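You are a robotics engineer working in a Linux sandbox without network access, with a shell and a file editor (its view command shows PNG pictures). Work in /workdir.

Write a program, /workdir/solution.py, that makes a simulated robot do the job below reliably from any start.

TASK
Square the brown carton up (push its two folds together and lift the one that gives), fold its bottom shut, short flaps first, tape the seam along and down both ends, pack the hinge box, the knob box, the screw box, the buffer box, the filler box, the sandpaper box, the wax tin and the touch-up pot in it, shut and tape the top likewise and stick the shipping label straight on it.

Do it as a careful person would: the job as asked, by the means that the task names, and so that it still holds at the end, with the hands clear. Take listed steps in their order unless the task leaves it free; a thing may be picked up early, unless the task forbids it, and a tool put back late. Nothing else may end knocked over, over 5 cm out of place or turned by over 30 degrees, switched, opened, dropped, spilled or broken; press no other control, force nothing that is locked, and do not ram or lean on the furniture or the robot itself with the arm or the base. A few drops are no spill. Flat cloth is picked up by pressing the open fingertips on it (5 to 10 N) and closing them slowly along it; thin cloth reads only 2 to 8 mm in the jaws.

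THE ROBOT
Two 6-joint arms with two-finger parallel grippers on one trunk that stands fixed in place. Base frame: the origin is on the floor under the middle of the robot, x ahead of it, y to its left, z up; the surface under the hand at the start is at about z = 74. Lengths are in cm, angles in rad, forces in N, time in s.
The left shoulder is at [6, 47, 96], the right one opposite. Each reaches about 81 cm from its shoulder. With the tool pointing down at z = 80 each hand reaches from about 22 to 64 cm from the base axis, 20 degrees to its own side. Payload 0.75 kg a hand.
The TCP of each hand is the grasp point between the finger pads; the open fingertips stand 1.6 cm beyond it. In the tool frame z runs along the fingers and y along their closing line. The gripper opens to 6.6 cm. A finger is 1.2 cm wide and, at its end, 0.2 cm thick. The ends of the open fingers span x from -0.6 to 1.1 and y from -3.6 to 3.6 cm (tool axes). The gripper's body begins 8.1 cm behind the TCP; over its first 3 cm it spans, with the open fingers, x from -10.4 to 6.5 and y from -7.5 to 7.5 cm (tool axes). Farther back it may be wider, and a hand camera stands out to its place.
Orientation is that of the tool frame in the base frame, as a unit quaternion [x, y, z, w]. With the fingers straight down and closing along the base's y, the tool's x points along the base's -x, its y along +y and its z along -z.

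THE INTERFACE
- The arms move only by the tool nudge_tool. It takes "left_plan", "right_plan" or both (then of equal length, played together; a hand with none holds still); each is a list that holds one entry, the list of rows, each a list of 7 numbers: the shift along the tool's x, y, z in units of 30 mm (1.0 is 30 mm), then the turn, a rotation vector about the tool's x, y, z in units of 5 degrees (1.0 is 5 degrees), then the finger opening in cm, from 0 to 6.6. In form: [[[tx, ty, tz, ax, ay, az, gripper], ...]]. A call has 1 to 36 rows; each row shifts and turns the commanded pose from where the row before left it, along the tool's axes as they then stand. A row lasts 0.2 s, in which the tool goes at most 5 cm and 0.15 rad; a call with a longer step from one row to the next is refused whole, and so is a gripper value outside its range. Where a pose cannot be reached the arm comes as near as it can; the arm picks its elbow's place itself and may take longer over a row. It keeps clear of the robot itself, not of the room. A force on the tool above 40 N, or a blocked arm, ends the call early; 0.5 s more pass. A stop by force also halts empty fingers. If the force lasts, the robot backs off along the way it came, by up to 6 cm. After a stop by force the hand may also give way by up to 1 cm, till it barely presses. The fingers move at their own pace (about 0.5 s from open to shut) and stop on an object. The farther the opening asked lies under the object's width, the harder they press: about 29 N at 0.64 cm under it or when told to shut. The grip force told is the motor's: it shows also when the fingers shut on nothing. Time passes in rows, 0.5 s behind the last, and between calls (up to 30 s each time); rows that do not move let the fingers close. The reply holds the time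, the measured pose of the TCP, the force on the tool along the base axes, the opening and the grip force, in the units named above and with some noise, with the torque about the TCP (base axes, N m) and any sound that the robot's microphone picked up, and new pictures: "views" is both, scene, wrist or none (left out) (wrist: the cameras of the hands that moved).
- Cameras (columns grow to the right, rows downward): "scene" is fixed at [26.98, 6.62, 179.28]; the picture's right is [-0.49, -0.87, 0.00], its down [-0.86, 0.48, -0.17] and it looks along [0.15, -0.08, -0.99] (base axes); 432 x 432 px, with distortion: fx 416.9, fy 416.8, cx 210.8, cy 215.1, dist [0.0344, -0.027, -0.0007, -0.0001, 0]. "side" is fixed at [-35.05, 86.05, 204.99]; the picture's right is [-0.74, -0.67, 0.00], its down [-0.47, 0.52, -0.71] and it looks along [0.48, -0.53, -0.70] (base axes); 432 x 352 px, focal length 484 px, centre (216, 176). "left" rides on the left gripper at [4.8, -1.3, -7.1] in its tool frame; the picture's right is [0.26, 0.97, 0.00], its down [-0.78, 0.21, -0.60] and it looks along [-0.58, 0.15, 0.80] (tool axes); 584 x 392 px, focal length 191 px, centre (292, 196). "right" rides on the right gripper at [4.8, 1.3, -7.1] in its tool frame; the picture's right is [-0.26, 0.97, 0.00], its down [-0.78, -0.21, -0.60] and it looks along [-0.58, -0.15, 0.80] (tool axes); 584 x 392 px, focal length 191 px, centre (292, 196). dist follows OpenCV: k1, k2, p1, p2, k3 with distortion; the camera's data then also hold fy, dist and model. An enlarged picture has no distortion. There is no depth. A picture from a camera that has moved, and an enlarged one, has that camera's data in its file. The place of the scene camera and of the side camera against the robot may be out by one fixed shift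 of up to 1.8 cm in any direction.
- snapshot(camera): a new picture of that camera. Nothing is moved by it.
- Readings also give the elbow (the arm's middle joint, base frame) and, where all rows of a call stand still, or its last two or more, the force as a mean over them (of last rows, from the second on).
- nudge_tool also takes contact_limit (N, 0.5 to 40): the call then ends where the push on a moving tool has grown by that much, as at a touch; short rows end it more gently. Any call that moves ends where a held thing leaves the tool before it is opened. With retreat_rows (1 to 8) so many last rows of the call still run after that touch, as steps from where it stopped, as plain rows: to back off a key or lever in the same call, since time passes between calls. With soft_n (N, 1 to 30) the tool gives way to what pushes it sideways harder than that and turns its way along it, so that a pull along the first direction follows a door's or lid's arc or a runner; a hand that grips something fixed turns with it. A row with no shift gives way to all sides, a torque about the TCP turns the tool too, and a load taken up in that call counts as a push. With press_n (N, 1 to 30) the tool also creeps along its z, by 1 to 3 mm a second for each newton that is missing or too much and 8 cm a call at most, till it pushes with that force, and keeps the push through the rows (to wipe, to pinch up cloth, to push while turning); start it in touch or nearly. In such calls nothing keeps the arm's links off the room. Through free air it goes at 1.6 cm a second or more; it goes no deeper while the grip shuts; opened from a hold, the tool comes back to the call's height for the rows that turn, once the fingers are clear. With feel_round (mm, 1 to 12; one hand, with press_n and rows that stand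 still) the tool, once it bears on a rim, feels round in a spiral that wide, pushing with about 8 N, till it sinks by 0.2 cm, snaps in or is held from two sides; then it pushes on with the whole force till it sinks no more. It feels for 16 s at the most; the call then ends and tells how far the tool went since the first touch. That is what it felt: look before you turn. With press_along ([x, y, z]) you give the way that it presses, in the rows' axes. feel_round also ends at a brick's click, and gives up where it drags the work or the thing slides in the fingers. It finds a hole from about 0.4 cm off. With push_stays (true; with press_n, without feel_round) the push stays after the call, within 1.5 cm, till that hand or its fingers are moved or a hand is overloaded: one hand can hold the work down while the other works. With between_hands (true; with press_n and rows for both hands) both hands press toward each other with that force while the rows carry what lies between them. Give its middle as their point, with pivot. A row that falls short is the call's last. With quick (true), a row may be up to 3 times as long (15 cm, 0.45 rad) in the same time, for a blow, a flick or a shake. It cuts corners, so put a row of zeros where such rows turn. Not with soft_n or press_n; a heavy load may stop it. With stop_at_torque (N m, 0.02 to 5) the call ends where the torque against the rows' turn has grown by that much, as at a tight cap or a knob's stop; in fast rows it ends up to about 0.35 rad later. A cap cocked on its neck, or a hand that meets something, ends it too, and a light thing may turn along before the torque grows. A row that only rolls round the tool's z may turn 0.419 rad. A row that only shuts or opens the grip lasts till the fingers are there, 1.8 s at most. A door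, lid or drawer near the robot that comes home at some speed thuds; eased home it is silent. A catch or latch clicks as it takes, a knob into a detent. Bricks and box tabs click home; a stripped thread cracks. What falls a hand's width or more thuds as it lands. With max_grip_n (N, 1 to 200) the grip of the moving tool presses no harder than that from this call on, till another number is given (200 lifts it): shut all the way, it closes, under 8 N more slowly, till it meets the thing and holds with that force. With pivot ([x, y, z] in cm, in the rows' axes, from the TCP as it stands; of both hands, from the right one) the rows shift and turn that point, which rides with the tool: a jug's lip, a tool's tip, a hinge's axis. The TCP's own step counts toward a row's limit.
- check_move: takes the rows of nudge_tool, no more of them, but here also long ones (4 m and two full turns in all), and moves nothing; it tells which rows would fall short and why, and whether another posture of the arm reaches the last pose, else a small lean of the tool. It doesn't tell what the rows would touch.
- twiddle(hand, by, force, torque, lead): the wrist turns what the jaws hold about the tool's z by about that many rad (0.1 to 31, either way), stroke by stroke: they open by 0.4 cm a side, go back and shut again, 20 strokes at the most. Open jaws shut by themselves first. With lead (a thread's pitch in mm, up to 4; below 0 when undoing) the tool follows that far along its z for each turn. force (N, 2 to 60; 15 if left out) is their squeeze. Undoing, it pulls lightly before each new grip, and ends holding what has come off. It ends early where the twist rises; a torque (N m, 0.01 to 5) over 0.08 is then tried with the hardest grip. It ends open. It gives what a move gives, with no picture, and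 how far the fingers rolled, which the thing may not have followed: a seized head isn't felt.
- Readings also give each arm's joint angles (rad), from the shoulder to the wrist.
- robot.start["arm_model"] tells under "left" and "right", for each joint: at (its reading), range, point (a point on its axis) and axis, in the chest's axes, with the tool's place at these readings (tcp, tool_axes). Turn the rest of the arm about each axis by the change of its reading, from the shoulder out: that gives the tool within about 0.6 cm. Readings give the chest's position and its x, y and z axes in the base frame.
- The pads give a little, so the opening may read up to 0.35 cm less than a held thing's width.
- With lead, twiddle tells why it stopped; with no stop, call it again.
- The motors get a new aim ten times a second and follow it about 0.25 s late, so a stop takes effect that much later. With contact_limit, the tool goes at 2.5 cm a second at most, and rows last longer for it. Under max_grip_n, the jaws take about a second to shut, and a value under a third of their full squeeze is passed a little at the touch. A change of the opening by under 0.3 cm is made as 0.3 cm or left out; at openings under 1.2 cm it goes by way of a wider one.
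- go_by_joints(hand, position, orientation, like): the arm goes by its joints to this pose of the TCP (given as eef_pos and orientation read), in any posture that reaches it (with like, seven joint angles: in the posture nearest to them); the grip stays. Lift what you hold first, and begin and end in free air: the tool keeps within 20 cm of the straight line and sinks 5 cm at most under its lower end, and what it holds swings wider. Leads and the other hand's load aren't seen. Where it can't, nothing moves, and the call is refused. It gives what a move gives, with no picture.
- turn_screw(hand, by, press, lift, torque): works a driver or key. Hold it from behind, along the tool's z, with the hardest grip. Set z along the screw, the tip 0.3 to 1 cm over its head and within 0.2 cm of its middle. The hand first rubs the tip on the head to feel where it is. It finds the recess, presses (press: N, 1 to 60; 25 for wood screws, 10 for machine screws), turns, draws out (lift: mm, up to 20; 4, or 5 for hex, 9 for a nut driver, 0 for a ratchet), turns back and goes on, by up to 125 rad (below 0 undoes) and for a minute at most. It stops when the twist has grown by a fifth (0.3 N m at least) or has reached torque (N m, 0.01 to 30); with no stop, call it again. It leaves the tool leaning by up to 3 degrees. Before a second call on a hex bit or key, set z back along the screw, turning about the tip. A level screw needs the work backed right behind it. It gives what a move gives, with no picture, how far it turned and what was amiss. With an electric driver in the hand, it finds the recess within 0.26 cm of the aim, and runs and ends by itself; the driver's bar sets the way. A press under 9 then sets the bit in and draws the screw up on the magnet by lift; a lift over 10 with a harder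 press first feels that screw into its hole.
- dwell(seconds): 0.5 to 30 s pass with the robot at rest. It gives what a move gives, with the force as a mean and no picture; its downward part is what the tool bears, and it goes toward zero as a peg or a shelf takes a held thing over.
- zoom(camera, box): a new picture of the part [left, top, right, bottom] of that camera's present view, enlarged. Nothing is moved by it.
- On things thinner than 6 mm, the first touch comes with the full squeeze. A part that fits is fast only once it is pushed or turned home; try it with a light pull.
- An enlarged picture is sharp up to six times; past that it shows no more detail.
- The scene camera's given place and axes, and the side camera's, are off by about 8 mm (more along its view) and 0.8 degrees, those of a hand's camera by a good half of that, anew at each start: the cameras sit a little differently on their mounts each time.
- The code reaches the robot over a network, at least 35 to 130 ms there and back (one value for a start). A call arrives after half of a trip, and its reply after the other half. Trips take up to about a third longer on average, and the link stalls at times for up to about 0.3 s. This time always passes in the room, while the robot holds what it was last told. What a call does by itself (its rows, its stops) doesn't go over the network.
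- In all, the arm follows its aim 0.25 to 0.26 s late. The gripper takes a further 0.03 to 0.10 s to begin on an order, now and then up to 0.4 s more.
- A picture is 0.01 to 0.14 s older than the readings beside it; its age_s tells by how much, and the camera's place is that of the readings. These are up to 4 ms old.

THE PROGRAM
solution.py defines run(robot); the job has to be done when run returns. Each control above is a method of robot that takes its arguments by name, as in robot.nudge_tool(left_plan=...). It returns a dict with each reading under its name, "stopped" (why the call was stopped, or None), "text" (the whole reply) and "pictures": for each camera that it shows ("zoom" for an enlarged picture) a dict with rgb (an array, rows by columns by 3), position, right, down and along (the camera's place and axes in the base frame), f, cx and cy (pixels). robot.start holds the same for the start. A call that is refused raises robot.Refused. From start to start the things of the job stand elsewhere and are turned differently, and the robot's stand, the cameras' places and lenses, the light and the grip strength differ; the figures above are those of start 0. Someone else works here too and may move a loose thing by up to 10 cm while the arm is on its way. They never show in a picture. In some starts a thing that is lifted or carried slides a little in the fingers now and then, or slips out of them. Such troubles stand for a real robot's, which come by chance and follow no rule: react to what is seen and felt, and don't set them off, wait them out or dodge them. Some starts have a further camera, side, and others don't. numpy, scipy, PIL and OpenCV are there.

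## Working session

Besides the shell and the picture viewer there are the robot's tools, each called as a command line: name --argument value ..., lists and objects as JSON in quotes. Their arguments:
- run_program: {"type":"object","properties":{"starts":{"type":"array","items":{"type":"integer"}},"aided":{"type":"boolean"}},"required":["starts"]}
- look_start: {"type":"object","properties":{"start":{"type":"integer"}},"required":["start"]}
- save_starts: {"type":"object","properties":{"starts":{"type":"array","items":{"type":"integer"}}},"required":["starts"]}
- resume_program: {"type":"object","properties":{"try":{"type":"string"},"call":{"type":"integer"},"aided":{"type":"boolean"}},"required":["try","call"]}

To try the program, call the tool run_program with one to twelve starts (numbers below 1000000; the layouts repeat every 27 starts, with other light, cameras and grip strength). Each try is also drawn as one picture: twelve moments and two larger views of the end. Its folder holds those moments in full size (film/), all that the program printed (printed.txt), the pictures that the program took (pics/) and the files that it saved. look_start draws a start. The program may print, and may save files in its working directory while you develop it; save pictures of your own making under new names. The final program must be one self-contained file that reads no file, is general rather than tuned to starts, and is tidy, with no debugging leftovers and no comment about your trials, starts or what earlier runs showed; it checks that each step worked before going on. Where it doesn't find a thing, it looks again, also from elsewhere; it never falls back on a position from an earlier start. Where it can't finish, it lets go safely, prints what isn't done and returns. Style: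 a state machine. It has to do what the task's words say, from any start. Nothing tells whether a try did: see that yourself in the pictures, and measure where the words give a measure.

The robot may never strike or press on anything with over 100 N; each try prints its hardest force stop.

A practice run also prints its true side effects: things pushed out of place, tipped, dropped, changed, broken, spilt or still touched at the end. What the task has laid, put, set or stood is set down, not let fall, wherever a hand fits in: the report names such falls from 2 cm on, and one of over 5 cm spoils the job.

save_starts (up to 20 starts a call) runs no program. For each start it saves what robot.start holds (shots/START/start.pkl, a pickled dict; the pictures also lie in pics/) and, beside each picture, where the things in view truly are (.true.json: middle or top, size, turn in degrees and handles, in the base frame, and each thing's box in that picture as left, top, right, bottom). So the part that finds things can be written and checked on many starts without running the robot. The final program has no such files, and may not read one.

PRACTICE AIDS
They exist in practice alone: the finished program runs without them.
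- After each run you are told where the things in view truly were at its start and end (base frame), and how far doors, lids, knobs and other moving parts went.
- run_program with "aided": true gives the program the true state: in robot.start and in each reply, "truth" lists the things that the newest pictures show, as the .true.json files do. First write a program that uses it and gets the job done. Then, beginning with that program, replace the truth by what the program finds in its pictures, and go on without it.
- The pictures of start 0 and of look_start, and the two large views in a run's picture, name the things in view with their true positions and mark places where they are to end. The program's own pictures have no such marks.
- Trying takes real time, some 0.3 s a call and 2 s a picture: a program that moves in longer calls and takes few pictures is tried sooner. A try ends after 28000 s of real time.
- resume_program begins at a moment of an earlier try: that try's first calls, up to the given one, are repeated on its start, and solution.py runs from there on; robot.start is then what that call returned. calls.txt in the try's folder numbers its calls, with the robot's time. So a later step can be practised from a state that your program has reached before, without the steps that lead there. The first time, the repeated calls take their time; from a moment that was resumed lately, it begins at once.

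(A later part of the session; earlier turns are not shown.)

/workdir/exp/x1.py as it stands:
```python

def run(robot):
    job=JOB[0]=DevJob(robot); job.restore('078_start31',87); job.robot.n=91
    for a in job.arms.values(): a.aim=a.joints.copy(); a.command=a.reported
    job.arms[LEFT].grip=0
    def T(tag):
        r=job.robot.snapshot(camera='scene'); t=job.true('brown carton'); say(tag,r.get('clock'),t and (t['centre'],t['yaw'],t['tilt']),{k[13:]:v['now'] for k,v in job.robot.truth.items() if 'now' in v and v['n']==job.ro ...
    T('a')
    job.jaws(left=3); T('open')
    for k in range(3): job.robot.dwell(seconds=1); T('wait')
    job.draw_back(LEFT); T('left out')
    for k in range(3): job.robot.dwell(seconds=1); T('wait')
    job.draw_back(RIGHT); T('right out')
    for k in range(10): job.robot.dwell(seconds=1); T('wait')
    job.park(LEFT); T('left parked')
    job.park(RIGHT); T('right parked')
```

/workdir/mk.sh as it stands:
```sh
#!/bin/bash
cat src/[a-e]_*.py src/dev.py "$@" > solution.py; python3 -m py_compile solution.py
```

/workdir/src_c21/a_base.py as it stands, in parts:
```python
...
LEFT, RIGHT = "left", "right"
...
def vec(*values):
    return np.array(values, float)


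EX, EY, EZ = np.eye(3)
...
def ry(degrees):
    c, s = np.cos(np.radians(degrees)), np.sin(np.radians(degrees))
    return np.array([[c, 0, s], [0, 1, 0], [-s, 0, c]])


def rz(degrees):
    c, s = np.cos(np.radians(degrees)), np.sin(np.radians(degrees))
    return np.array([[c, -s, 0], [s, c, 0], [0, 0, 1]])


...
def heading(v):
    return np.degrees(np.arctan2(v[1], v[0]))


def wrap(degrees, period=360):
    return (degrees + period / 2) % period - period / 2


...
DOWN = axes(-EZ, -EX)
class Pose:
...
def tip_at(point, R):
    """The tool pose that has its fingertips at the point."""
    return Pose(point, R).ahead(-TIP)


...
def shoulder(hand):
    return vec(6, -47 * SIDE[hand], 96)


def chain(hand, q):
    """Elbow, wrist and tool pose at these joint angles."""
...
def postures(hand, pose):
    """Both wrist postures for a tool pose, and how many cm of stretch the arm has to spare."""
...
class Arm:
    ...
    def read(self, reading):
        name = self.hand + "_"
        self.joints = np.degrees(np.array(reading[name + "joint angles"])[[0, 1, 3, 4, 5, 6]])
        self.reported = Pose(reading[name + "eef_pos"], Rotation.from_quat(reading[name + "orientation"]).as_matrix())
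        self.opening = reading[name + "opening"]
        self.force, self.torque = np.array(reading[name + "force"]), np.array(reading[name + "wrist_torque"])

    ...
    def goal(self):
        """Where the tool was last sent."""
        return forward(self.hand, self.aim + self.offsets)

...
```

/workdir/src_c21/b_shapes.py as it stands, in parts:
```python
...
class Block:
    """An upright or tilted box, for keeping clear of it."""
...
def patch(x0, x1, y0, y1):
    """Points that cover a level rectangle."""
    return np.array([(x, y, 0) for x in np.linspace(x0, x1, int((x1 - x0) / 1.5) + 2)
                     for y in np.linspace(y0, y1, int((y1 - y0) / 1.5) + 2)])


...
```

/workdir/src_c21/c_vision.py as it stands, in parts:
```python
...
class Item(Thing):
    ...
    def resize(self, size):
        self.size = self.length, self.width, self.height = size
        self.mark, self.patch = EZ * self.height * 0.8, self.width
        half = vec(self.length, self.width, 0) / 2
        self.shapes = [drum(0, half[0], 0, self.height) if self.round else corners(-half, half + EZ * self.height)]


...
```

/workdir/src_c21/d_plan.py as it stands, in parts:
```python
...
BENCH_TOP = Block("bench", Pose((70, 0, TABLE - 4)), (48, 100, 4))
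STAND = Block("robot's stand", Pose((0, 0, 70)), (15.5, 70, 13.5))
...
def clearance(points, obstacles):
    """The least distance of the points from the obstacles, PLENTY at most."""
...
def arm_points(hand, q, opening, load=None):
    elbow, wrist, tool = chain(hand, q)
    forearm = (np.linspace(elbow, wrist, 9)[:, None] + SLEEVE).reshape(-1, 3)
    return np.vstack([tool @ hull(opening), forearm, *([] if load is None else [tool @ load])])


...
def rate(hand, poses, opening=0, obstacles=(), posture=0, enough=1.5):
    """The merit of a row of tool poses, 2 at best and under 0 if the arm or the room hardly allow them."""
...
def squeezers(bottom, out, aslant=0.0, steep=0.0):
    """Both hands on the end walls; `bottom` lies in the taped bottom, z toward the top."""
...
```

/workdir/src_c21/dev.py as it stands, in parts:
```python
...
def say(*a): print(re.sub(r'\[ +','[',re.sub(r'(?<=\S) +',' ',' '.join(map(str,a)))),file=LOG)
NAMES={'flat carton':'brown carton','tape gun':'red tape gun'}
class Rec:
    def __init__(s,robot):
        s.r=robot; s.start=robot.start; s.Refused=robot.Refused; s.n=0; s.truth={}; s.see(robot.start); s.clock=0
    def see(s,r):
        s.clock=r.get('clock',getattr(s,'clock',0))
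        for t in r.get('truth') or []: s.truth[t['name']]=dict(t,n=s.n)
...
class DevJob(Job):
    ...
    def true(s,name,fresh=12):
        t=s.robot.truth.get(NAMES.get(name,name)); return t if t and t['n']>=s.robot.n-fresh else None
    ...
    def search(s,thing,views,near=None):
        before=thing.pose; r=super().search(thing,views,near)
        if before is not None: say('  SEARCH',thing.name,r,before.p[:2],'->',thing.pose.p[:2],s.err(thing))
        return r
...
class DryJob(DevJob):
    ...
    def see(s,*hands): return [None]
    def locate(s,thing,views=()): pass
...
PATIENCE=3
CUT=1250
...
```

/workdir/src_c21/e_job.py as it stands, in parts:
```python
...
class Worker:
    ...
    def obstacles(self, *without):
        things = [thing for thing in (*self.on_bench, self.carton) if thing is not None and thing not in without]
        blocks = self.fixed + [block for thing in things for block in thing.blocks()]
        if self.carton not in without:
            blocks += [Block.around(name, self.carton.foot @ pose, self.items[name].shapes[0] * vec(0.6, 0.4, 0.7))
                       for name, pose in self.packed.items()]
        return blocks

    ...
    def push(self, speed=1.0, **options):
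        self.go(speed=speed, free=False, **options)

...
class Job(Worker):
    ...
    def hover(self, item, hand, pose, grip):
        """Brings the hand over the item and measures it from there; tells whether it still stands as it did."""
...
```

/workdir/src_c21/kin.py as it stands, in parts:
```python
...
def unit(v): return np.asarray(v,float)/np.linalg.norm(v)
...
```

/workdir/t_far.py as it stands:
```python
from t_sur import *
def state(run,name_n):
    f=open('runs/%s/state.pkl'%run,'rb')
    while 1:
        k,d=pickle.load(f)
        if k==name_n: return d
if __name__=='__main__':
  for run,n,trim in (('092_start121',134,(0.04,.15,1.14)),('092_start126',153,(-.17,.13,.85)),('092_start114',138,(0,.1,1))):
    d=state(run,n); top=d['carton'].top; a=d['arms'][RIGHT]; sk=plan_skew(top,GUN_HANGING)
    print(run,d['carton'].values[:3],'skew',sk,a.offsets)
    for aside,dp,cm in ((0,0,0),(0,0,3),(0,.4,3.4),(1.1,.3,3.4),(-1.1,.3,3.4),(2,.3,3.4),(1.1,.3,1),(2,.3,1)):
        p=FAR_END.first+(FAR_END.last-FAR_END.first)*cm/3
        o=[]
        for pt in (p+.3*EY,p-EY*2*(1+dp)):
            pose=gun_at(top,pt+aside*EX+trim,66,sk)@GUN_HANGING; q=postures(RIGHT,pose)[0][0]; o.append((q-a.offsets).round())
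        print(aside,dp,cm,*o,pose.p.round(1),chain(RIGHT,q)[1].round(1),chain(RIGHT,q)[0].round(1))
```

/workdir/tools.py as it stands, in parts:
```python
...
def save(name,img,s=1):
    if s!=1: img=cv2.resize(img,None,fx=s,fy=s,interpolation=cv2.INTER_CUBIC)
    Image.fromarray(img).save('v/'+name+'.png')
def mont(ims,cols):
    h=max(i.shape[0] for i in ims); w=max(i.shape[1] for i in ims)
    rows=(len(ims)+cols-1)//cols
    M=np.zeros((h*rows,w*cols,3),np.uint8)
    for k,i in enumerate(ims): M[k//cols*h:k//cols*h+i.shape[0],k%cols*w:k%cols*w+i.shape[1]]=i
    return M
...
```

View /workdir/v/a.png

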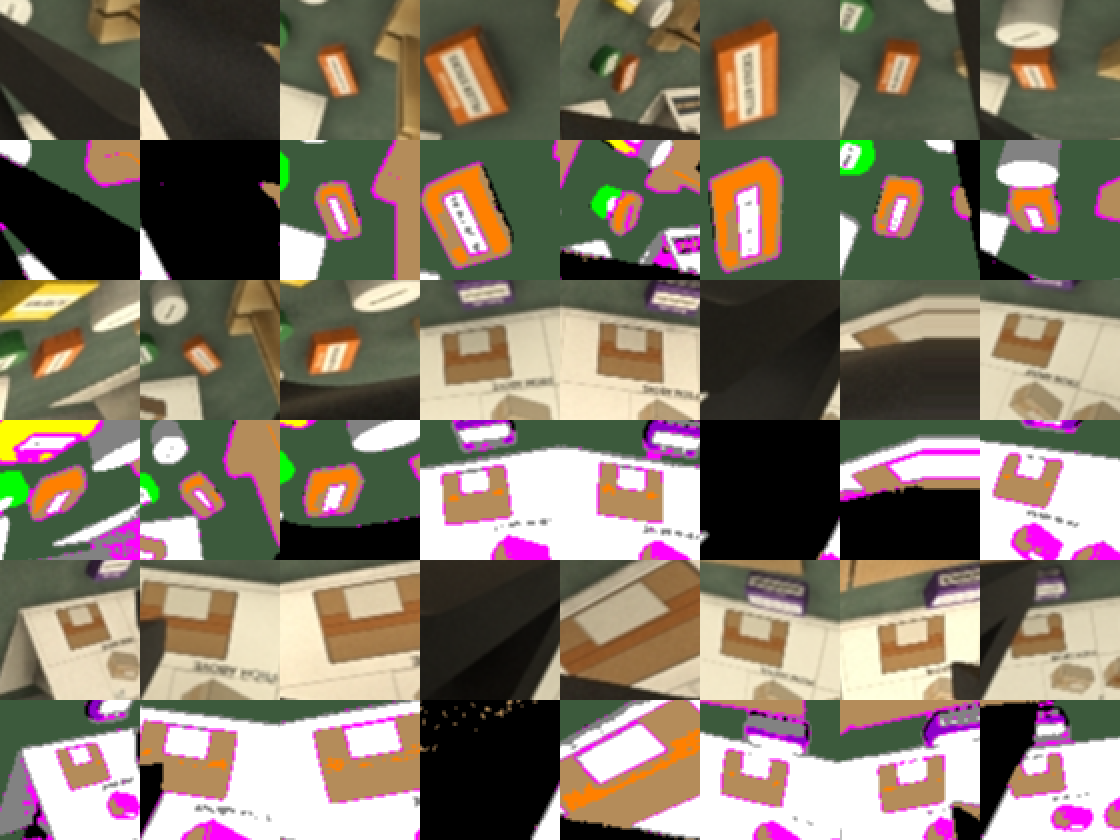

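```bash
cd /workdir && for s in 177 188; do echo "=== $s"; grep -E "PLAN (plan_dragging|plan_setting_aside)| drag:|^TROUBLE|STOWED" runs/095_start$s/log.txt | cut -c1-170 | grep -v STOWED | head -32; done; grep -nE " (take_label|draw_back|unhand):" runs/095_start173/log.txt | sed -n 1,6p | cut -c1-140;  sed -n 565,569p runs/095_start173/log.txt | cut -c1-140; grep -n "FEEDER_HIGH\b.*=" src/*.py | head -2
```

```text
=== 177
  PLAN plan_setting_aside hinge box 6.69 ('left', 6, 0, 0) [33. 19.] -> [61.5 28.5] 0.6s
TROUBLE pack 304 the fingers missed the wax tin [2361, 1990]
  PLAN plan_setting_aside screw box -inf None [66. 12.] -> None 0.6s
  PLAN plan_dragging screw box 8.71 left tip [0.91 -0.53 0.9 ] pull [-6.92 4.01 0. ] z [0.79 -0. -0.62] y [0. 1. 0.] 4.8s
386 754 drag:1956 l [60. 15.5 74.8] e[-0.2 -0.1 -0.1] F[5 -5 -5] g1.4
387 756 drag:1958 l [60.1 15.6 81.7] e[-0.2 0. -0.2] F[5 -4 -5] g1.4
TROUBLE pack 388 the screw box does not slide [2360, 1941]
  PLAN plan_setting_aside screw box -inf None [66. 12.] -> None 0.3s
  PLAN plan_dragging screw box 8.58 left tip [0.92 -0.53 0.9 ] pull [-6.92 4.01 0. ] z [0.79 -0. -0.62] y [0. 1. 0.] 4.5s
404 789 drag:1956 l [60.4 15.5 75.1] e[0.1 -0.1 0.2] F[7 -4 -5] g1.4
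405 791 drag:1958 l [60.3 15.6 82.1] e[-0. 0. 0.2] F[7 -4 -4] g1.4
TROUBLE pack 406 the screw box does not slide [2360, 1941]
  PLAN plan_setting_aside screw box -inf None [66. 12.] -> None 0.4s
  PLAN plan_dragging screw box 8.58 left tip [0.92 -0.53 0.9 ] pull [-6.92 4.01 0. ] z [0.79 -0. -0.62] y [0. 1. 0.] 4.4s
422 824 drag:1956 l [60.5 15.4 75.1] e[0.2 -0.3 0.2] F[6 -6 -5] g1.4
423 826 drag:1958 l [60.5 15.5 82.1] e[0.1 -0.1 0.2] F[6 -4 -5] g1.4
TROUBLE pack 424 the screw box does not slide [2360, 1941]
  PLAN plan_setting_aside screw box -inf None [66. 12.] -> None 0.3s
  PLAN plan_dragging screw box 8.68 left tip [0.91 -0.53 0.9 ] pull [-6.92 4.01 0. ] z [0.39 -0.68 -0.62] y [0.87 0.5 0. ] 4.4s
440 860 drag:1956 l [60.7 15.4 75.2] e[0.3 -0.2 0.3] F[7 -2 -6] g1.4
441 861 drag:1958 l [60.4 15.4 82.1] e[0. -0.2 0.2] F[7 -4 -4] g1.4
TROUBLE pack 442 the screw box does not slide [2360, 1941]
  PLAN plan_setting_aside screw box -inf None [66. 12.] -> None 0.3s
  PLAN plan_dragging screw box 8.52 left tip [0.92 -0.53 0.9 ] pull [-6.92 4.01 0. ] z [0.39 -0.68 -0.62] y [0.87 0.5 0. ] 3.8s
458 894 drag:1956 l [60.8 15.5 75.3] e[0.4 -0.1 0.4] F[7 -3 -4] g1.4
459 896 drag:1958 l [60.7 15.5 82.3] e[0.3 -0.1 0.4] F[7 -3 -4] g1.4
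TROUBLE pack 460 the screw box does not slide [2360, 1941]
  PLAN plan_setting_aside screw box -inf None [66. 12.] -> None 0.3s
  PLAN plan_dragging screw box 8.52 left tip [0.92 -0.53 0.9 ] pull [-6.92 4.01 0. ] z [0.39 -0.68 -0.62] y [0.87 0.5 0. ] 3.7s
477 930 drag:1956 l [60.8 15.4 75.3] e[0.4 -0.1 0.4] F[7 -3 -6] g1.4
478 931 drag:1958 l [60.7 15.3 82.4] e[0.3 -0.3 0.5] F[8 -4 -4] g1.4
TROUBLE pack 479 the screw box does not slide [2360, 1941]
=== 188
  PLAN plan_setting_aside filler box -inf None [65. 8.] -> None 0.3s
  PLAN plan_dragging filler box 6.57 left tip [2.63 2.75 0.9 ] pull [-5.53 -5.78 0. ] z [0.53 -0.36 -0.77] y [0.64 -0.43 0.64] 4.2s
309 591 drag:1956 l [62.8 5. 76.9] e[1.1 0.1 2. ] F[10 -3 2] g1.3
310 592 drag:1958 l [61.4 4.9 81.9] e[-0.3 -0.1 0. ] F[-1 1 -3] g1.4
  PLAN plan_setting_aside filler box -inf None [60. 2.] -> None 0.4s
  PLAN plan_dragging filler box 8.83 left tip [0.55 -0.46 0.9 ] pull [-6.14 5.13 0. ] z [0.27 -0.74 -0.62] y [0.94 0.34 0. ] 13.0s
317 616 drag:1956 l [54.3 6.8 75.2] e[0.3 0. 0.3] F[7 -5 -6] g1.4
318 618 drag:1958 l [54. 6.9 82.1] e[0.1 0.1 0.2] F[4 -3 -4] g1.4
TROUBLE pack 319 the filler box does not slide [2360, 1941]
  PLAN plan_setting_aside filler box -inf None [60. 2.] -> None 0.4s
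  PLAN plan_dragging filler box 8.54 left tip [0.55 -0.46 0.9 ] pull [-6.12 5.15 0. ] z [0.27 -0.74 -0.62] y [0.94 0.34 0. ] 12.9s
339 665 drag:1956 l [54.1 7.1 75.4] e[0.2 0.1 0.5] F[8 -4 -4] g1.4
340 667 drag:1958 l [53.9 7.3 82.4] e[-0. 0.3 0.5] F[3 -2 -4] g1.4
TROUBLE pack 341 the filler box does not slide [2360, 1941]
  PLAN plan_setting_aside filler box -inf None [60. 2.] -> None 0.4s
  PLAN plan_dragging filler box 8.57 left tip [0.54 -0.45 0.9 ] pull [-6.12 5.15 0. ] z [0.27 -0.74 -0.62] y [0.94 0.34 0. ] 13.6s
359 710 drag:1956 l [54.5 7. 75.3] e[0.4 0.1 0.4] F[6 -4 -4] g1.4
360 712 drag:1958 l [54.4 6.9 82.2] e[0.4 -0. 0.3] F[6 -5 -4] g1.4
TROUBLE pack 361 the filler box does not slide [2360, 1941]
  PLAN plan_setting_aside filler box -inf None [60. 2.] -> None 0.4s
  PLAN plan_dragging filler box 8.62 left tip [0.55 -0.46 0.9 ] pull [-6.12 5.15 0. ] z [0.27 -0.74 -0.62] y [0.94 0.34 0. ] 15.0s
380 759 drag:1956 l [54.1 6.8 75.3] e[0.1 0.1 0.4] F[7 -4 -5] g1.4
381 761 drag:1958 l [54. 7. 82.1] e[0. 0.3 0.2] F[6 -4 -4] g1.4
TROUBLE pack 382 the filler box does not slide [2360, 1941]
  PLAN plan_setting_aside filler box -inf None [60. 2.] -> None 0.5s
  PLAN plan_dragging filler box 8.54 left tip [0.55 -0.46 0.9 ] pull [-6.12 5.15 0. ] z [0.27 -0.74 -0.62] y [0.94 0.34 0. ] 14.4s
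400 808 drag:1956 l [54.2 6.9 75.3] e[0.2 -0. 0.4] F[6 -5 -5] g1.4
401 810 drag:1958 l [54.2 6.9 82.4] e[0.2 0. 0.5] F[7 -4 -4] g1.4
TROUBLE pack 402 the filler box does not slide [2360, 1941]
  PLAN plan_setting_aside filler box -inf None [60. 2.] -> None 0.4s
  PLAN plan_dragging filler box 8.55 left tip [0.55 -0.46 0.9 ] pull [-6.12 5.15 0. ] z [0.27 -0.74 -0.62] y [0.94 0.34 0. ] 13.1s
422 857 drag:1956 l [54.4 6.8 75.3] e[0.4 0.1 0.4] F[7 -5 -5] g1.4
561:516 938 take_label:2395 r [58.7 -20.6 89.9] e[-0.1 -0.5 -0.4] F[-8 -3 0] g6.6
564:518 945 take_label:2401 r [56.8 -15.3 87.1] e[-0.2 0. -0.4] F[2 0 3] g2.5
565:519 946 take_label:2402 r [57.1 -15.1 82.7] e[0.2 0.3 1.2] F[-12 -8 13] g2.4
569:523 950 take_label:2404 r [57.5 -14.9 82.8] e[0. 0. 0.] F[-8 -3 6] g2.4 stopped in row 3 (right hand): the force on the tool passed its 
570:  NOTE 523 take_label:2404 stopped in row 3 (right hand): the force on the tool passed its limit at 47 N (the readings are from after th
573:525 952 unhand:2487 l [27.9 33.2 110.1] e[0. -0. 0.1] F[-2 2 -2] g6.6 r [57.5 -14.8 83.4] e[0.1 0.1 0.5] F[-7 -4 8] g3.5
519 946 take_label:2402 r [57.1 -15.1 82.7] e[0.2 0.3 1.2] F[-12 -8 13] g2.4
520 947 settle:388 r [57.2 -15.1 82.7] e[0.2 0.3 1.2] F[-13 -7 18] g2.3
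521 948 settle:388 r [57.1 -15. 82.6] e[0.2 0.4 1. ] F[-18 -10 24] g2.2
522 949 settle:388 r [57.2 -15. 82.6] e[0.3 0.4 1.1] F[-15 -7 26] g2.2
523 950 take_label:2404 r [57.5 -14.9 82.8] e[0. 0. 0.] F[-8 -3 6] g2.4 stopped in row 3 (right hand): the force on the tool passed its limi
src/b_shapes.py:6:LABEL_LONG, LABEL_WIDE, FEEDER_HIGH = 5.7, 3.8, 7.5
```

```bash
cd /workdir && python3 - <<'E'
from tools import *
import glob,json
def near(run,h,tip,n=2):
    out=[]
    for f in sorted(glob.glob(run+'/pics/*_%s.json'%h)):
        out.append(f)
    return out
for r in ('177','188','173'):
    F=sorted(glob.glob('runs/095_start%s/pics/*_scene.png'%r)); print(r,[f[-13:-10] for f in F][:6])
E
ls runs/095_start173/pics | tail -60 | grep png | tr '\n' ' '
```

```text
177 ['000', '349', '438', '456', '474', '492']
188 ['000', '364', '387', '408', '430', '451']
173 ['000', '576', '597', '618', '639', '660']
597_scene.png 602_left.png 604_left.png 606_right.png 608_right.png 611_right.png 618_scene.png 623_left.png 625_left.png 627_right.png 629_right.png 632_right.png 639_scene.png 644_left.png 646_left.png 648_right.png 650_right.png 653_right.png 660_scene.png 665_left.png 667_left.png 669_right.png 671_right.png 674_right.png 681_scene.png 687_left.png 689_left.png 691_right.png 693_right.png 697_scene.png 
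```

```bash
cd /workdir && ls runs/095_start177/pics | grep -E "^43[0-9].*png" | tr '\n' ' '; ls runs/095_start188/pics | grep -E "^3[56][0-9].*png" | tr '\n' ' '; ls runs/095_start173/pics | grep -E "^57[0-9].*png" | tr '\n' ' '; python3 - <<'E'
from tools import *
import glob
def last(run,n,k=2):
    F=sorted(f for f in glob.glob('runs/095_start%s/pics/*.png'%run) if int(os.path.basename(f)[:3])<n and 'scene' not in f); return F[-k:]
P=last(177,438)+last(188,364)+last(173,576,1)
print(P)
ims=[np.array(Image.open(p).convert('RGB')) for p in P]
s=np.array(Image.open('runs/095_start173/pics/576_scene.png').convert('RGB'))
ims.append(cv2.resize(s[60:256,130:422],(584,392),interpolation=cv2.INTER_CUBIC))
save('a',mont(ims,2))
E
```

```text
431_left.png 433_left.png 437_left.png 438_scene.png 351_left.png 354_left.png 360_left.png 363_left.png 364_scene.png 576_scene.png ['runs/095_start177/pics/433_left.png', 'runs/095_start177/pics/437_left.png', 'runs/095_start188/pics/360_left.png', 'runs/095_start188/pics/363_left.png', 'runs/095_start173/pics/569_right.png']
```

View /workdir/v/a.png

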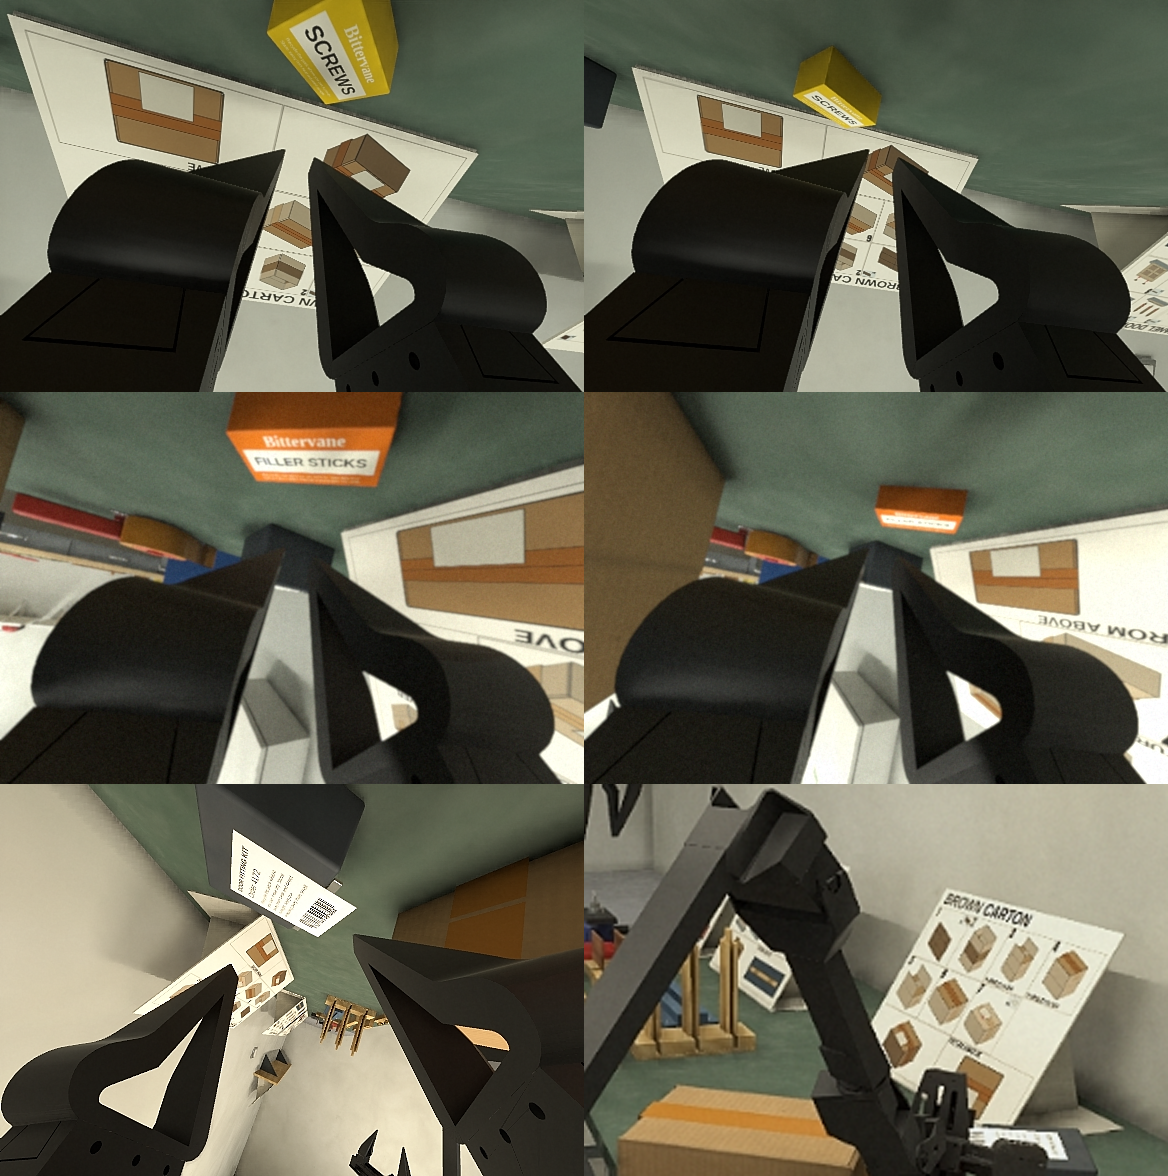

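```bash
cd /workdir && grep -h -E "PLAN plan_dragging| drag:19|DRAG|moved" runs/094_*/log.txt | grep -A5 "plan_dragging" | grep -vE "SEE (flat|tape|ship)" | cut -c1-150 | head -24; sed -n '/^422 857/,$p' runs/095_start188/log.txt | grep -E "filler|drag" | head -9 | cut -c1-150; cat x1.py; grep -E "^STATE pack" runs/095_start177/log.txt | sed -n 9,11p;  grep -E "^STATE pack" runs/095_start188/log.txt | sed -n 5,8p
```

```text
  PLAN plan_dragging buffer box 1.48 left tip [1.89 0.95 0.9 ] pull [-7.15 -3.58 0. ] z [0.57 0.29 -0.77] y [-0.68 -0.34 -0.64] 2.8s
  SEE buffer box True m0.96 moved 0.2 err [-0.5 0.7] 1
27 62 drag:1954 l [34.9 22.3 76.6] e[1.1 -0.4 1.7] F[8 0 11] g1.1
28 64 drag:1956 l [33.6 22.7 81.8] e[-0.1 -0. -0.1] F[1 1 -4] g1.4
  SEE buffer box True m0.95 moved 0.6 err [-0.4 0.7] 1
  SEE buffer box True m0.99 moved 0.3 err [-0.6 0.4] 1
--
  PLAN plan_dragging filler box 3.27 left tip [-0.09 -4.61 0.9 ] pull [0.16 8. 0. ] z [0.31 -0.56 -0.77] y [0.88 0.48 0. ] 2.6s
  SEE filler box True m0.98 moved 0.5 err [-0.5 0.7] 2
12 37 drag:1954 l [63.9 15.2 76.5] e[0.5 -0.4 1.6] F[5 -4 2] g1.4
13 38 drag:1956 l [63.4 15.8 81.8] e[0.1 0.1 -0.1] F[-2 0 -3] g1.4
  SEE filler box True m1.00 moved 0.7 err [-0.3 0.4] 1
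  SEE filler box True m1.00 moved 0.3 err [-0.6 0.5] 1
--
  PLAN plan_dragging buffer box 3.88 left tip [2.58 1.42 0.9 ] pull [-7.01 -3.86 0. ] z [0.55 -0.33 -0.77] y [0.52 0.86 0. ] 5.3s
  SEE buffer box True m0.97 moved 0.2 err [-0.5 -0.5] 1
15 41 drag:1954 l [61.6 8.9 76.5] e[0.7 0.1 1.6] F[10 -4 0] g1.4
16 43 drag:1956 l [60.9 8.8 82.3] e[0. -0. 0.4] F[1 0 -4] g1.4
  SEE buffer box True m0.98 moved 0.7 err [-0.2 -0.4] 0
  SEE buffer box True m0.99 moved 0.1 err [-0.3 -0.4] -1
--
  PLAN plan_dragging screw box 1.26 left tip [2.69 2.96 0.9 ] pull [-5.38 -5.92 0. ] z [0.64 -0.03 -0.77] y [0.04 1. 0. ] 5.8s
  SEE screw box True m1.00 moved 0.3 err [-0.4 -0. ] -2
12 39 drag:1954 l [62.3 7. 77.1] e[0.8 -0.2 2.1] F[8 -5 2] g1.4
422 857 drag:1956 l [54.4 6.8 75.3] e[0.4 0.1 0.4] F[7 -5 -5] g1.4
423 858 drag:1958 l [54.2 6.8 82.3] e[0.2 0.1 0.3] F[7 -4 -5] g1.4
  SEARCH filler box True [53.45 7.21] -> [59.81 1.69] [0.4 -0.4] -1
  SEE filler box True m1.00 moved 0.0 err [0.4 -0.4] -1
TROUBLE pack 424 the filler box does not slide [2360, 1941]
  PLAN pick_options filler box [60. 2.] 0 0.4s
  PLAN plan_packing filler box -inf None None at [-3.5 -7.6 0.6] best pick -9.00 0.0s
  PLAN pick_options filler box [60. 2.] 0 0.4s
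  PLAN plan_setting_aside filler box -inf None [60. 2.] -> None 0.4s
STOP_AT=None; CUT=400; PATIENCE=2
def _clear(s):
    names={7:['buffer box'],10:['screw box'],15:['screw box'],26:['filler box'],6:['filler box'],4:['buffer box'],23:['filler box'],21:['screw box']}[s.number%27]
    for n in names:
        it=s.items[n]
        if s.number%27==4:
            for k in range(3):
                if s.set_aside([s.items['hinge box']]): break
        s.drag([it])
        for k in range(3):
            if s.set_aside([it]): say('  NOTE taken after',k); break
    return 'done'
DevJob.clear=_clear
STATE pack 366 t 709
STATE pack 383 t 739
STATE pack 399 t 771
STATE pack 286 t 534
STATE pack 304 t 574
STATE pack 311 t 592
STATE pack 332 t 636
```

```bash
cd /workdir && for f in $(grep -l "PLAN plan_label" runs/09[0-5]_*/log.txt runs/08[5-9]_*/log.txt); do s=$(echo $f | sed -E 's/.*start([0-9]+).*/\1/'); echo "$(echo $f | cut -d/ -f2) L$((s%27)) $(grep -m1 'PLAN plan_label' $f | cut -d' ' -f5-8) $(grep -E ' take_label:' $f | sed -n 3,4p | sed -E 's/.* (e\[.*)/\1/' | cut -c1-42 | tr '\n' '|')"; done; for k in $(seq 0 26); do echo -n "$k:$(grep -m1 'PLAN plan_label' /tmp/dry/$k/log.txt | cut -d' ' -f5-8) "; done; grep -E "(165).*" /dev/null; grep -E "TAPE|^STATE|TROUBLE" runs/095_start165/log.txt | sed -n '/STATE tape 4/,/TROUBLE/p' | cut -c1-130 | head -30
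```

```text
092_start114 L6 1.75 (10, 21, -1) e[0.1 -0.1 0.1] F[-5 -2 3] g2.5|e[-0.1 0.2 0.1] F[-6 -3 2] g2.5|
092_start133 L25 1.53 (10, 21, -1) e[0.1 0.7 0.3] F[-4 -3 4] g2.5|e[0.1 0.1 0.1] F[-6 -4 3] g2.5|
093_start135 L0 1.84 (10, 15, -1) e[0.1 0.1 0.2] F[-4 0 5] g2.5|e[-0. 0.1 -0. ] F[-4 -1 3] g2.5|
093_start142 L7 1.88 (10, 15, -1)   NOTE 770 take_label:2340 right hand out |e[0.1 -0.2 0.2] F[-7 -2 1] g6.6|
093_start144 L9 1.63 (-20, 21, 1) e[0.2 0.1 -0. ] F[-5 -4 3] g2.6|e[-0.1 0.1 -0. ] F[-6 -3 3] g2.6|
093_start145 L10 1.88 (10, 15, -1) e[0.1 0.2 0.1] F[-4 -1 5] g2.5|e[0. 0. -0.] F[-4 -1 3] g2.5|
093_start155 L20 1.75 (10, 21, -1) e[0.1 0.5 0.3] F[-8 -6 3] g2.6|e[-0.1 0.3 0. ] F[-9 -5 4] g2.6|
093_start158 L23 1.88 (10, 15, -1) e[0.2 0.7 0.1] F[-3 -2 4] g2.5|e[0.2 0.3 0.4] F[-5 -2 3] g2.5|
093_start161 L26 1.61 (30, 15, -1) e[-0. 0.5 0.2] F[-4 -2 3] g2.6|e[0. -0.2 -0.1] F[-5 -4 3] g2.6|
095_start163 L1 1.81 (10, 15, -1) e[0. 0.3 0.1] F[-4 -2 5] g2.6|e[-0.1 0. -0.1] F[-6 -2 3] g2.6|
095_start164 L2 1.87 (10, 15, -1) e[-0.1 0.5 0.4] F[-5 -1 4] g2.6|e[-0.1 0.2 -0.4] F[-6 -1 3] g2.6|
095_start165 L3 1.88 (10, 15, -1) e[0.6 0.2 0.3] F[-3 -2 4] g2.6|e[-0. 0.1 -0.1] F[-6 -2 4] g2.6|
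095_start167 L5 1.88 (10, 15, -1) e[0.2 -0.1 0.2] F[-4 -2 4] g2.4|e[-0.1 0.3 -0.1] F[-5 0 3] g2.4|
095_start173 L11 0.76 (70, 15, -1) e[0.2 0.3 1.2] F[-12 -8 13] g2.4|e[0. 0. 0.] F[-8 -3 6] g2.4 stopped in row|
095_start174 L12 1.64 (10, 27, -1) e[0.2 0.6 0.3] F[-5 -4 3] g2.5|e[-0.1 0.4 -0. ] F[-6 -3 2] g2.5|
095_start178 L16 1.61 (30, 15, -1) e[-0.2 0.9 0.2] F[-5 -3 5] g2.6|e[-0.1 0.2 -0.3] F[-6 -3 3] g2.6|
095_start179 L17 1.65 (-20, 15, 1) e[-0.2 0.1 -0. ] F[-5 -1 4] g2.5|e[-0.2 0.1 0. ] F[-6 0 3] g2.5|
095_start188 L26 1.61 (30, 15, -1)   NOTE 641 take_label:2401 right hand out |e[-0.1 0.2 -0.4] F[4 2 1] g2.6|
088_start29 L2 1.78 (10, 15, -1) e[0.3 0.8 0.3] F[-4 -1 3] g2.6|e[0.2 0.4 0.4] F[-5 -2 3] g2.6|
0:1.88 (10, 15, -1) 1:1.88 (10, 15, -1) 2:1.88 (10, 15, -1) 3:1.88 (10, 15, -1) 4:1.88 (10, 15, -1) 5:1.88 (10, 15, -1) 6:1.80 (10, 15, -1) 7:1.88 (10, 15, -1) 8:1.88 (10, 15, -1) 9:1.88 (10, 15, -1) 10:1.88 (10, 15, -1) 11:0.76 (70, 15, -1) 12:1.64 (10, 27, -1) 13:1.88 (10, 15, -1) 14:1.88 (10, 15, -1) 15:1.80 (10, 15, -1) 16:1.20 (20, 21, -1) 17:1.49 (-20, 15, 1) 18:1.88 (10, 15, -1) 19:1.75 (10, 21, -1) 20:1.75 (10, 21, -1) 21:1.88 (10, 15, -1) 22:1.88 (10, 15, -1) 23:1.88 (10, 15, -1) 24:1.18 (50, 15, -1) 25:1.56 (10, 27, -1) 26:1.20 (20, 21, -1) STATE tape 437 t 889
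  TAPE N 0 0.0 0.00 - 0 . -0.5,-13.5,-4.4,s-0 trim [0.46 0.25 0.71] seat [-0.11 -0.12 -0.5 0.5 ] m0.88 est [-1.32 -12.48 -3.25]
  TAPE N 0 0.0 0.40 - 0 . 0.1,-13.5,-4.7,s-2 trim [0.61 0.25 0.76] seat [-0.04 -0.15 -1.5 1.5 ] m0.88 est [-1.27 -12.39 -3.49]
  TAPE N 0 0.9 0.40 - 0 . 1.9,-13.3,-4.9,s0 trim [0.58 0.25 0.85] seat [0.11 -0.1 0. 1.5 ] m0.88 est [0.87 -12.48 -3.72]
  TAPE N 0 -0.9 0.40 - 0 . -0.6,-13.5,-4.7,s-2 trim [0.6 0.25 0.78] seat [0.23 -0.1 -1.5 1.5 ] m0.88 est [-1.87 -12.38 -3.3 ]
  TAPE N 1 0.0 0.00 - 0 . 0.7,-13.5,-3.7,s0 trim [0.58 0.25 0.84] seat [0.53 0.05 0.25 -0.25] m0.88 est [0.01 -12.71 -2.56]
  TAPE N 2 0.0 0.00 - 0 . 0.1,-13.5,-2.4,s0 trim [0.56 0.25 0.81] seat [0.53 0.05 0.25 -0.25] m0.88 est [-0.42 -12.57 -1.08]
  TAPE N 3 0.0 0.00 - 0 . -0.1,-13.5,-1.6,s-2 trim [0.59 0.25 0.79] seat [0.64 0. -2. -0.25] m0.89 est [-1.39 -12.39 -0.07]
  TAPE N 2 0.0 0.40 - 0 . 0.9,-13.4,-2.9,s-3 trim [0.61 0.25 0.81] seat [0.6 0. -3. 0.75] m0.90 est [-1.09 -12.14 -1.2 ]
  TAPE N 2 0.9 0.40 - 0 . 2.4,-13.4,-3.2,s-1 trim [0.63 0.25 0.93] seat [0.68 0. -1. 0.75] m0.89 est [0.85 -12.04 -1.57]
  TAPE N 2 -0.9 0.40 - 0 . 1.1,-13.6,-3.3,s-2 trim [0.6 0.25 0.95] seat [0.49 -0.1 -2. -0.25] m0.88 est [-1.62 -11.81 -0.88]
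  TAPE S 0 0.0 0.00 - 0 . 2.7,-12.4,1.1,s-1 trim [-0.14 0.79 0.77] seat [0.79 0.1 -1.25 -6.25] m0.86 est [1.01 -10.86 3. ]
  TAPE S 1 0.0 0.00 - 0 . 2.3,-12.5,1.1,s-1 trim [-0.47 1.23 1.12] seat [0.64 0.1 -0.75 -4.25] m0.86 est [0.54 -10.59 3.17]
  TAPE S 2 0.0 0.00 - 0 . 2.0,-12.4,1.1,s-2 trim [-0.48 1.57 1.47] seat [0.6 0. -2.25 -0.25] m0.89 est [-0.76 -10.52 2.98]
  TAPE S 1 0.0 0.40 - 0 . 1.3,-8.0,1.5,s-4 trim [-0.47 0.67 1.55] seat [0.79 0. -3.75 -10.25] m0.86 est [-0.85 -6.09 3.95]
  TAPE S 1 0.9 0.40 - 0 . 1.7,-8.4,1.5,s-6 trim [-0.45 0.19 1.35] seat [1.01 -0.05 -5.75 -9.75] m0.88 est [-0.14 -7. 3.49]
  TAPE S 1 -0.9 0.40 - 0 . 1.3,-8.9,1.6,s-5 trim [-0.38 0.02 1.22] seat [1.09 -0.05 -4.75 -9.75] m0.88 est [-1.14 -7.71 3.43]
TROUBLE tape 478 the tape does not stick [2250, 1828]
```

```bash
cd /workdir && cat > t_a.py <<'E'
from t_far import *
import re
out=[]
for run in sorted(glob.glob('runs/09[235]_*')):
    m=re.search(r'STATE turn_over (\d+)',open(run+'/log.txt').read())
    if not m: continue
    d=state(run[5:],int(m.group(1))); c=d['carton']; a=d['arms'][LEFT]; bottom=c.top@Pose(R=ry(180))
    o=[]
    for pose in (squeezers(bottom,4,1)[LEFT]+8*EZ, squeezers(bottom,3,1)[LEFT]+3.2*EZ, squeezers(bottom,1.8,1)[LEFT]):
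        q=postures(LEFT,pose)[0][0]-a.offsets; e,w,t=chain(LEFT,q); o.append((w.round(1),round(clearance(arm_points(LEFT,q,5),[STAND]),1)))
    out.append((o[2][0][0],run[5:],c.values[:3].round(1),o[1:],q.round()))
for o in sorted(out,key=lambda o:o[0])[:8]+[o for o in out if '176' in o[1]]: print(*o[1:])
E
python3 t_a.py; grep -h "robot's body" runs/09[2-5]*/log.txt | grep NOTE | cut -c1-150; grep -B2 "^314 " runs/095_start164/log.txt | cut -c1-150
```

```text
095_start176 [35.3 -8.6 53.8] [(array([17.6, 21.4, 92.8]), np.float64(0.3)), (array([18.5, 20.7, 89.6]), np.float64(1.2))] [ 65.  32. 132. 163.  62. -78.]
095_start163 [35.3 -8.9 53.8] [(array([17.7, 21.2, 92.9]), np.float64(0.6)), (array([18.6, 20.5, 89.7]), np.float64(1.3))] [ 65.  32. 132. 165.  63. -77.]
092_start117 [35.2 -8.8 54.1] [(array([17.8, 21.1, 92.9]), np.float64(1.0)), (array([18.8, 20.4, 89.6]), np.float64(1.7))] [ 64.  32. 132. 166.  64. -77.]
095_start164 [34.9 -8.8 52.6] [(array([17.9, 21.8, 92.9]), np.float64(0.8)), (array([18.9, 21.1, 89.7]), np.float64(1.2))] [ 64.  31. 133. 160.  66. -77.]
092_start110 [35.2 -8.5 52.6] [(array([18.1, 22. , 92.9]), np.float64(0.9)), (array([19.1, 21.3, 89.7]), np.float64(1.4))] [ 63.  31. 133. 160.  66. -77.]
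093_start145 [35.4 -8.4 52.6] [(array([18.3, 22.2, 92.9]), np.float64(1.0)), (array([19.3, 21.5, 89.7]), np.float64(1.6))] [ 63.  31. 133. 160.  66. -76.]
095_start173 [35.8 -8.8 53.4] [(array([18.5, 21.5, 92.9]), np.float64(1.3)), (array([19.4, 20.8, 89.7]), np.float64(2.1))] [ 63.  32. 132. 163.  64. -77.]
093_start161 [35.  -9.2 53. ] [(array([18.7, 21.2, 92.8]), np.float64(2.3)), (array([19.6, 20.5, 89.6]), np.float64(3.1))] [ 63.  32. 131. 167.  66. -79.]
095_start176 [35.3 -8.6 53.8] [(array([17.6, 21.4, 92.8]), np.float64(0.3)), (array([18.5, 20.7, 89.6]), np.float64(1.2))] [ 65.  32. 132. 163.  62. -78.]
  NOTE 249 settle:386 left hand out of reach, approached as far as the arm can: row 1 (row 1: the arm would meet the robot's body; short by 1.0 cm and
  NOTE 225 turn_over:2196 left hand out of reach, approached as far as the arm can: row 2 (row 2: the arm would meet the robot's body; short by 1.3 cm
  NOTE 415 return_gun:2162 right hand out of reach, approached as far as the arm can: row 18 (row 18: the arm would meet the robot's body; short by 1.
  NOTE 462 return_gun:2162 right hand out of reach, approached as far as the arm can: row 19 (row 19: the arm would meet the robot's body; short by 1.
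  NOTE 437 return_gun:2162 right hand out of reach, approached as far as the arm can: row 8 (row 8: the arm would meet the robot's body; short by 1.0 
  NOTE 314 settle:388 left hand out of reach, approached as far as the arm can: row 1 (row 1: the arm would meet the robot's body; short by 0.7 cm and
  NOTE 244 turn_over:2301 left hand out of reach, approached as far as the arm can: row 2 (row 2: the arm would meet the robot's body; short by 0.4 cm
312 523 turn_over:2300 r [47.6 -18.4 93.9] e[-0.3 0.2 -0.3] F[2 0 2] g5.0
313 524 turn_over:2301 l [23.9 -0. 86.8] e[0.7 -0.2 0.5] F[-2 3 4] g5.0 r [45.9 -17. 86. ] e[-0.3 0.4 -0.2] F[1 0 1] g5.0
314 525 settle:388 l [23.7 -0. 86.6] e[0. 0. 0.] F[-1 -1 3] g5.0 r [46.1 -17.3 86. ] e[0. 0. 0.] F[9 2 -5] g5.0 left hand out of reach, approached as 
```

```bash
cd /workdir && cat > x1.py <<'E'
STOP_AT=None; CUT=400; PATIENCE=2
STY=[(-1,40,0,0),(0.3,52,0,0),(1.0,52,0,0),(0.3,40,0,0),(1.8,52,0,0),(0.6,46,90,0),(0.9,52,0,60),(-0.4,52,0,0),(0.3,46,0,0),(0.9,52,0,30)]
def xplan(item,obstacles,beyond,pitch,roll,rel):
    half = vec(item.length, item.width) / 2
    outline = item.pose @ patch(-half[0], half[0], -half[1], half[1]) + 1.5 * EZ
    room = obstacles + [Block("bench", BENCH_TOP.pose + -EZ, BENCH_TOP.half)]
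    best=(-9,None)
    for aside,sg in product(range(-80,81,20),(1,-1)):
        along=rz(heading(shoulder(LEFT)-item.pose.p)+aside)[:,0]
        least=min(clearance(outline+along*d,obstacles) for d in (2,4.5))
        if least<.5: continue
        edge = 1 / np.max(np.abs(along @ item.pose.R)[:2] / half)
        tip = item.pose.p - along * (edge + beyond) + max(item.height - 2, 0.9) * EZ
        first = tip_at(tip, rz(heading(-along)+sg*rel) @ ry(-pitch) @ DOWN @ rz(roll*sg))
        way=[first+7*EZ,first,first+4*along]
        m=rate(LEFT,way,1.4,room,enough=1.0)-abs(aside)/300
        if m>best[0]: best=(m,way)
    return best
def _clear(s):
    k0=s.number%10
    for k in range(5):
        st=STY[(k0+k*3)%10]
        (m,way),it=max(((xplan(i,s.obstacles(i),*st),i) for i in s.items.values() if i.height<3),key=lambda p:p[0][0])
        if m<0.3: say('XD',st,'none'); continue
        planned=it.pose
        if not s.hover(it,LEFT,way[0],1.4): continue
        before=it.pose; t0=s.true(it.name)
        above, first, last = (pose + (before.p - planned.p) for pose in way)
        s.push(left=first,speed=.8); a=s.arms[LEFT]; e0=(a.pose.p-a.goal.p); tip0=a.tip-before.p
        s.push(left=last,speed=.8); e1=(a.pose.p-a.goal.p)
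        it.pose += (last.p-first.p)/2
        s.push(left=above+(last.p-first.p),speed=2)
        s.locate(it,s.see(LEFT)); t1=s.true(it.name); al=unit(last.p-first.p)
        say('XD',st,it.name,'moved %.1f'%((it.pose.p-before.p)@al),'true',t0 and t1 and '%.1f %.0f'%((np.array(t1['centre'])-t0['centre'])@al,wrap(t1['yaw']-t0['yaw'])),'ez %.1f %.1f'%(e0[2],e1[2]),'tip %.1f %.1f'%(-tip0@al,tip0[2]),'al',(al@before.R)[:2].round(1))
    return 'done'
DevJob.clear=_clear
E
./mk.sh x1.py
```

```text
(no output)
```

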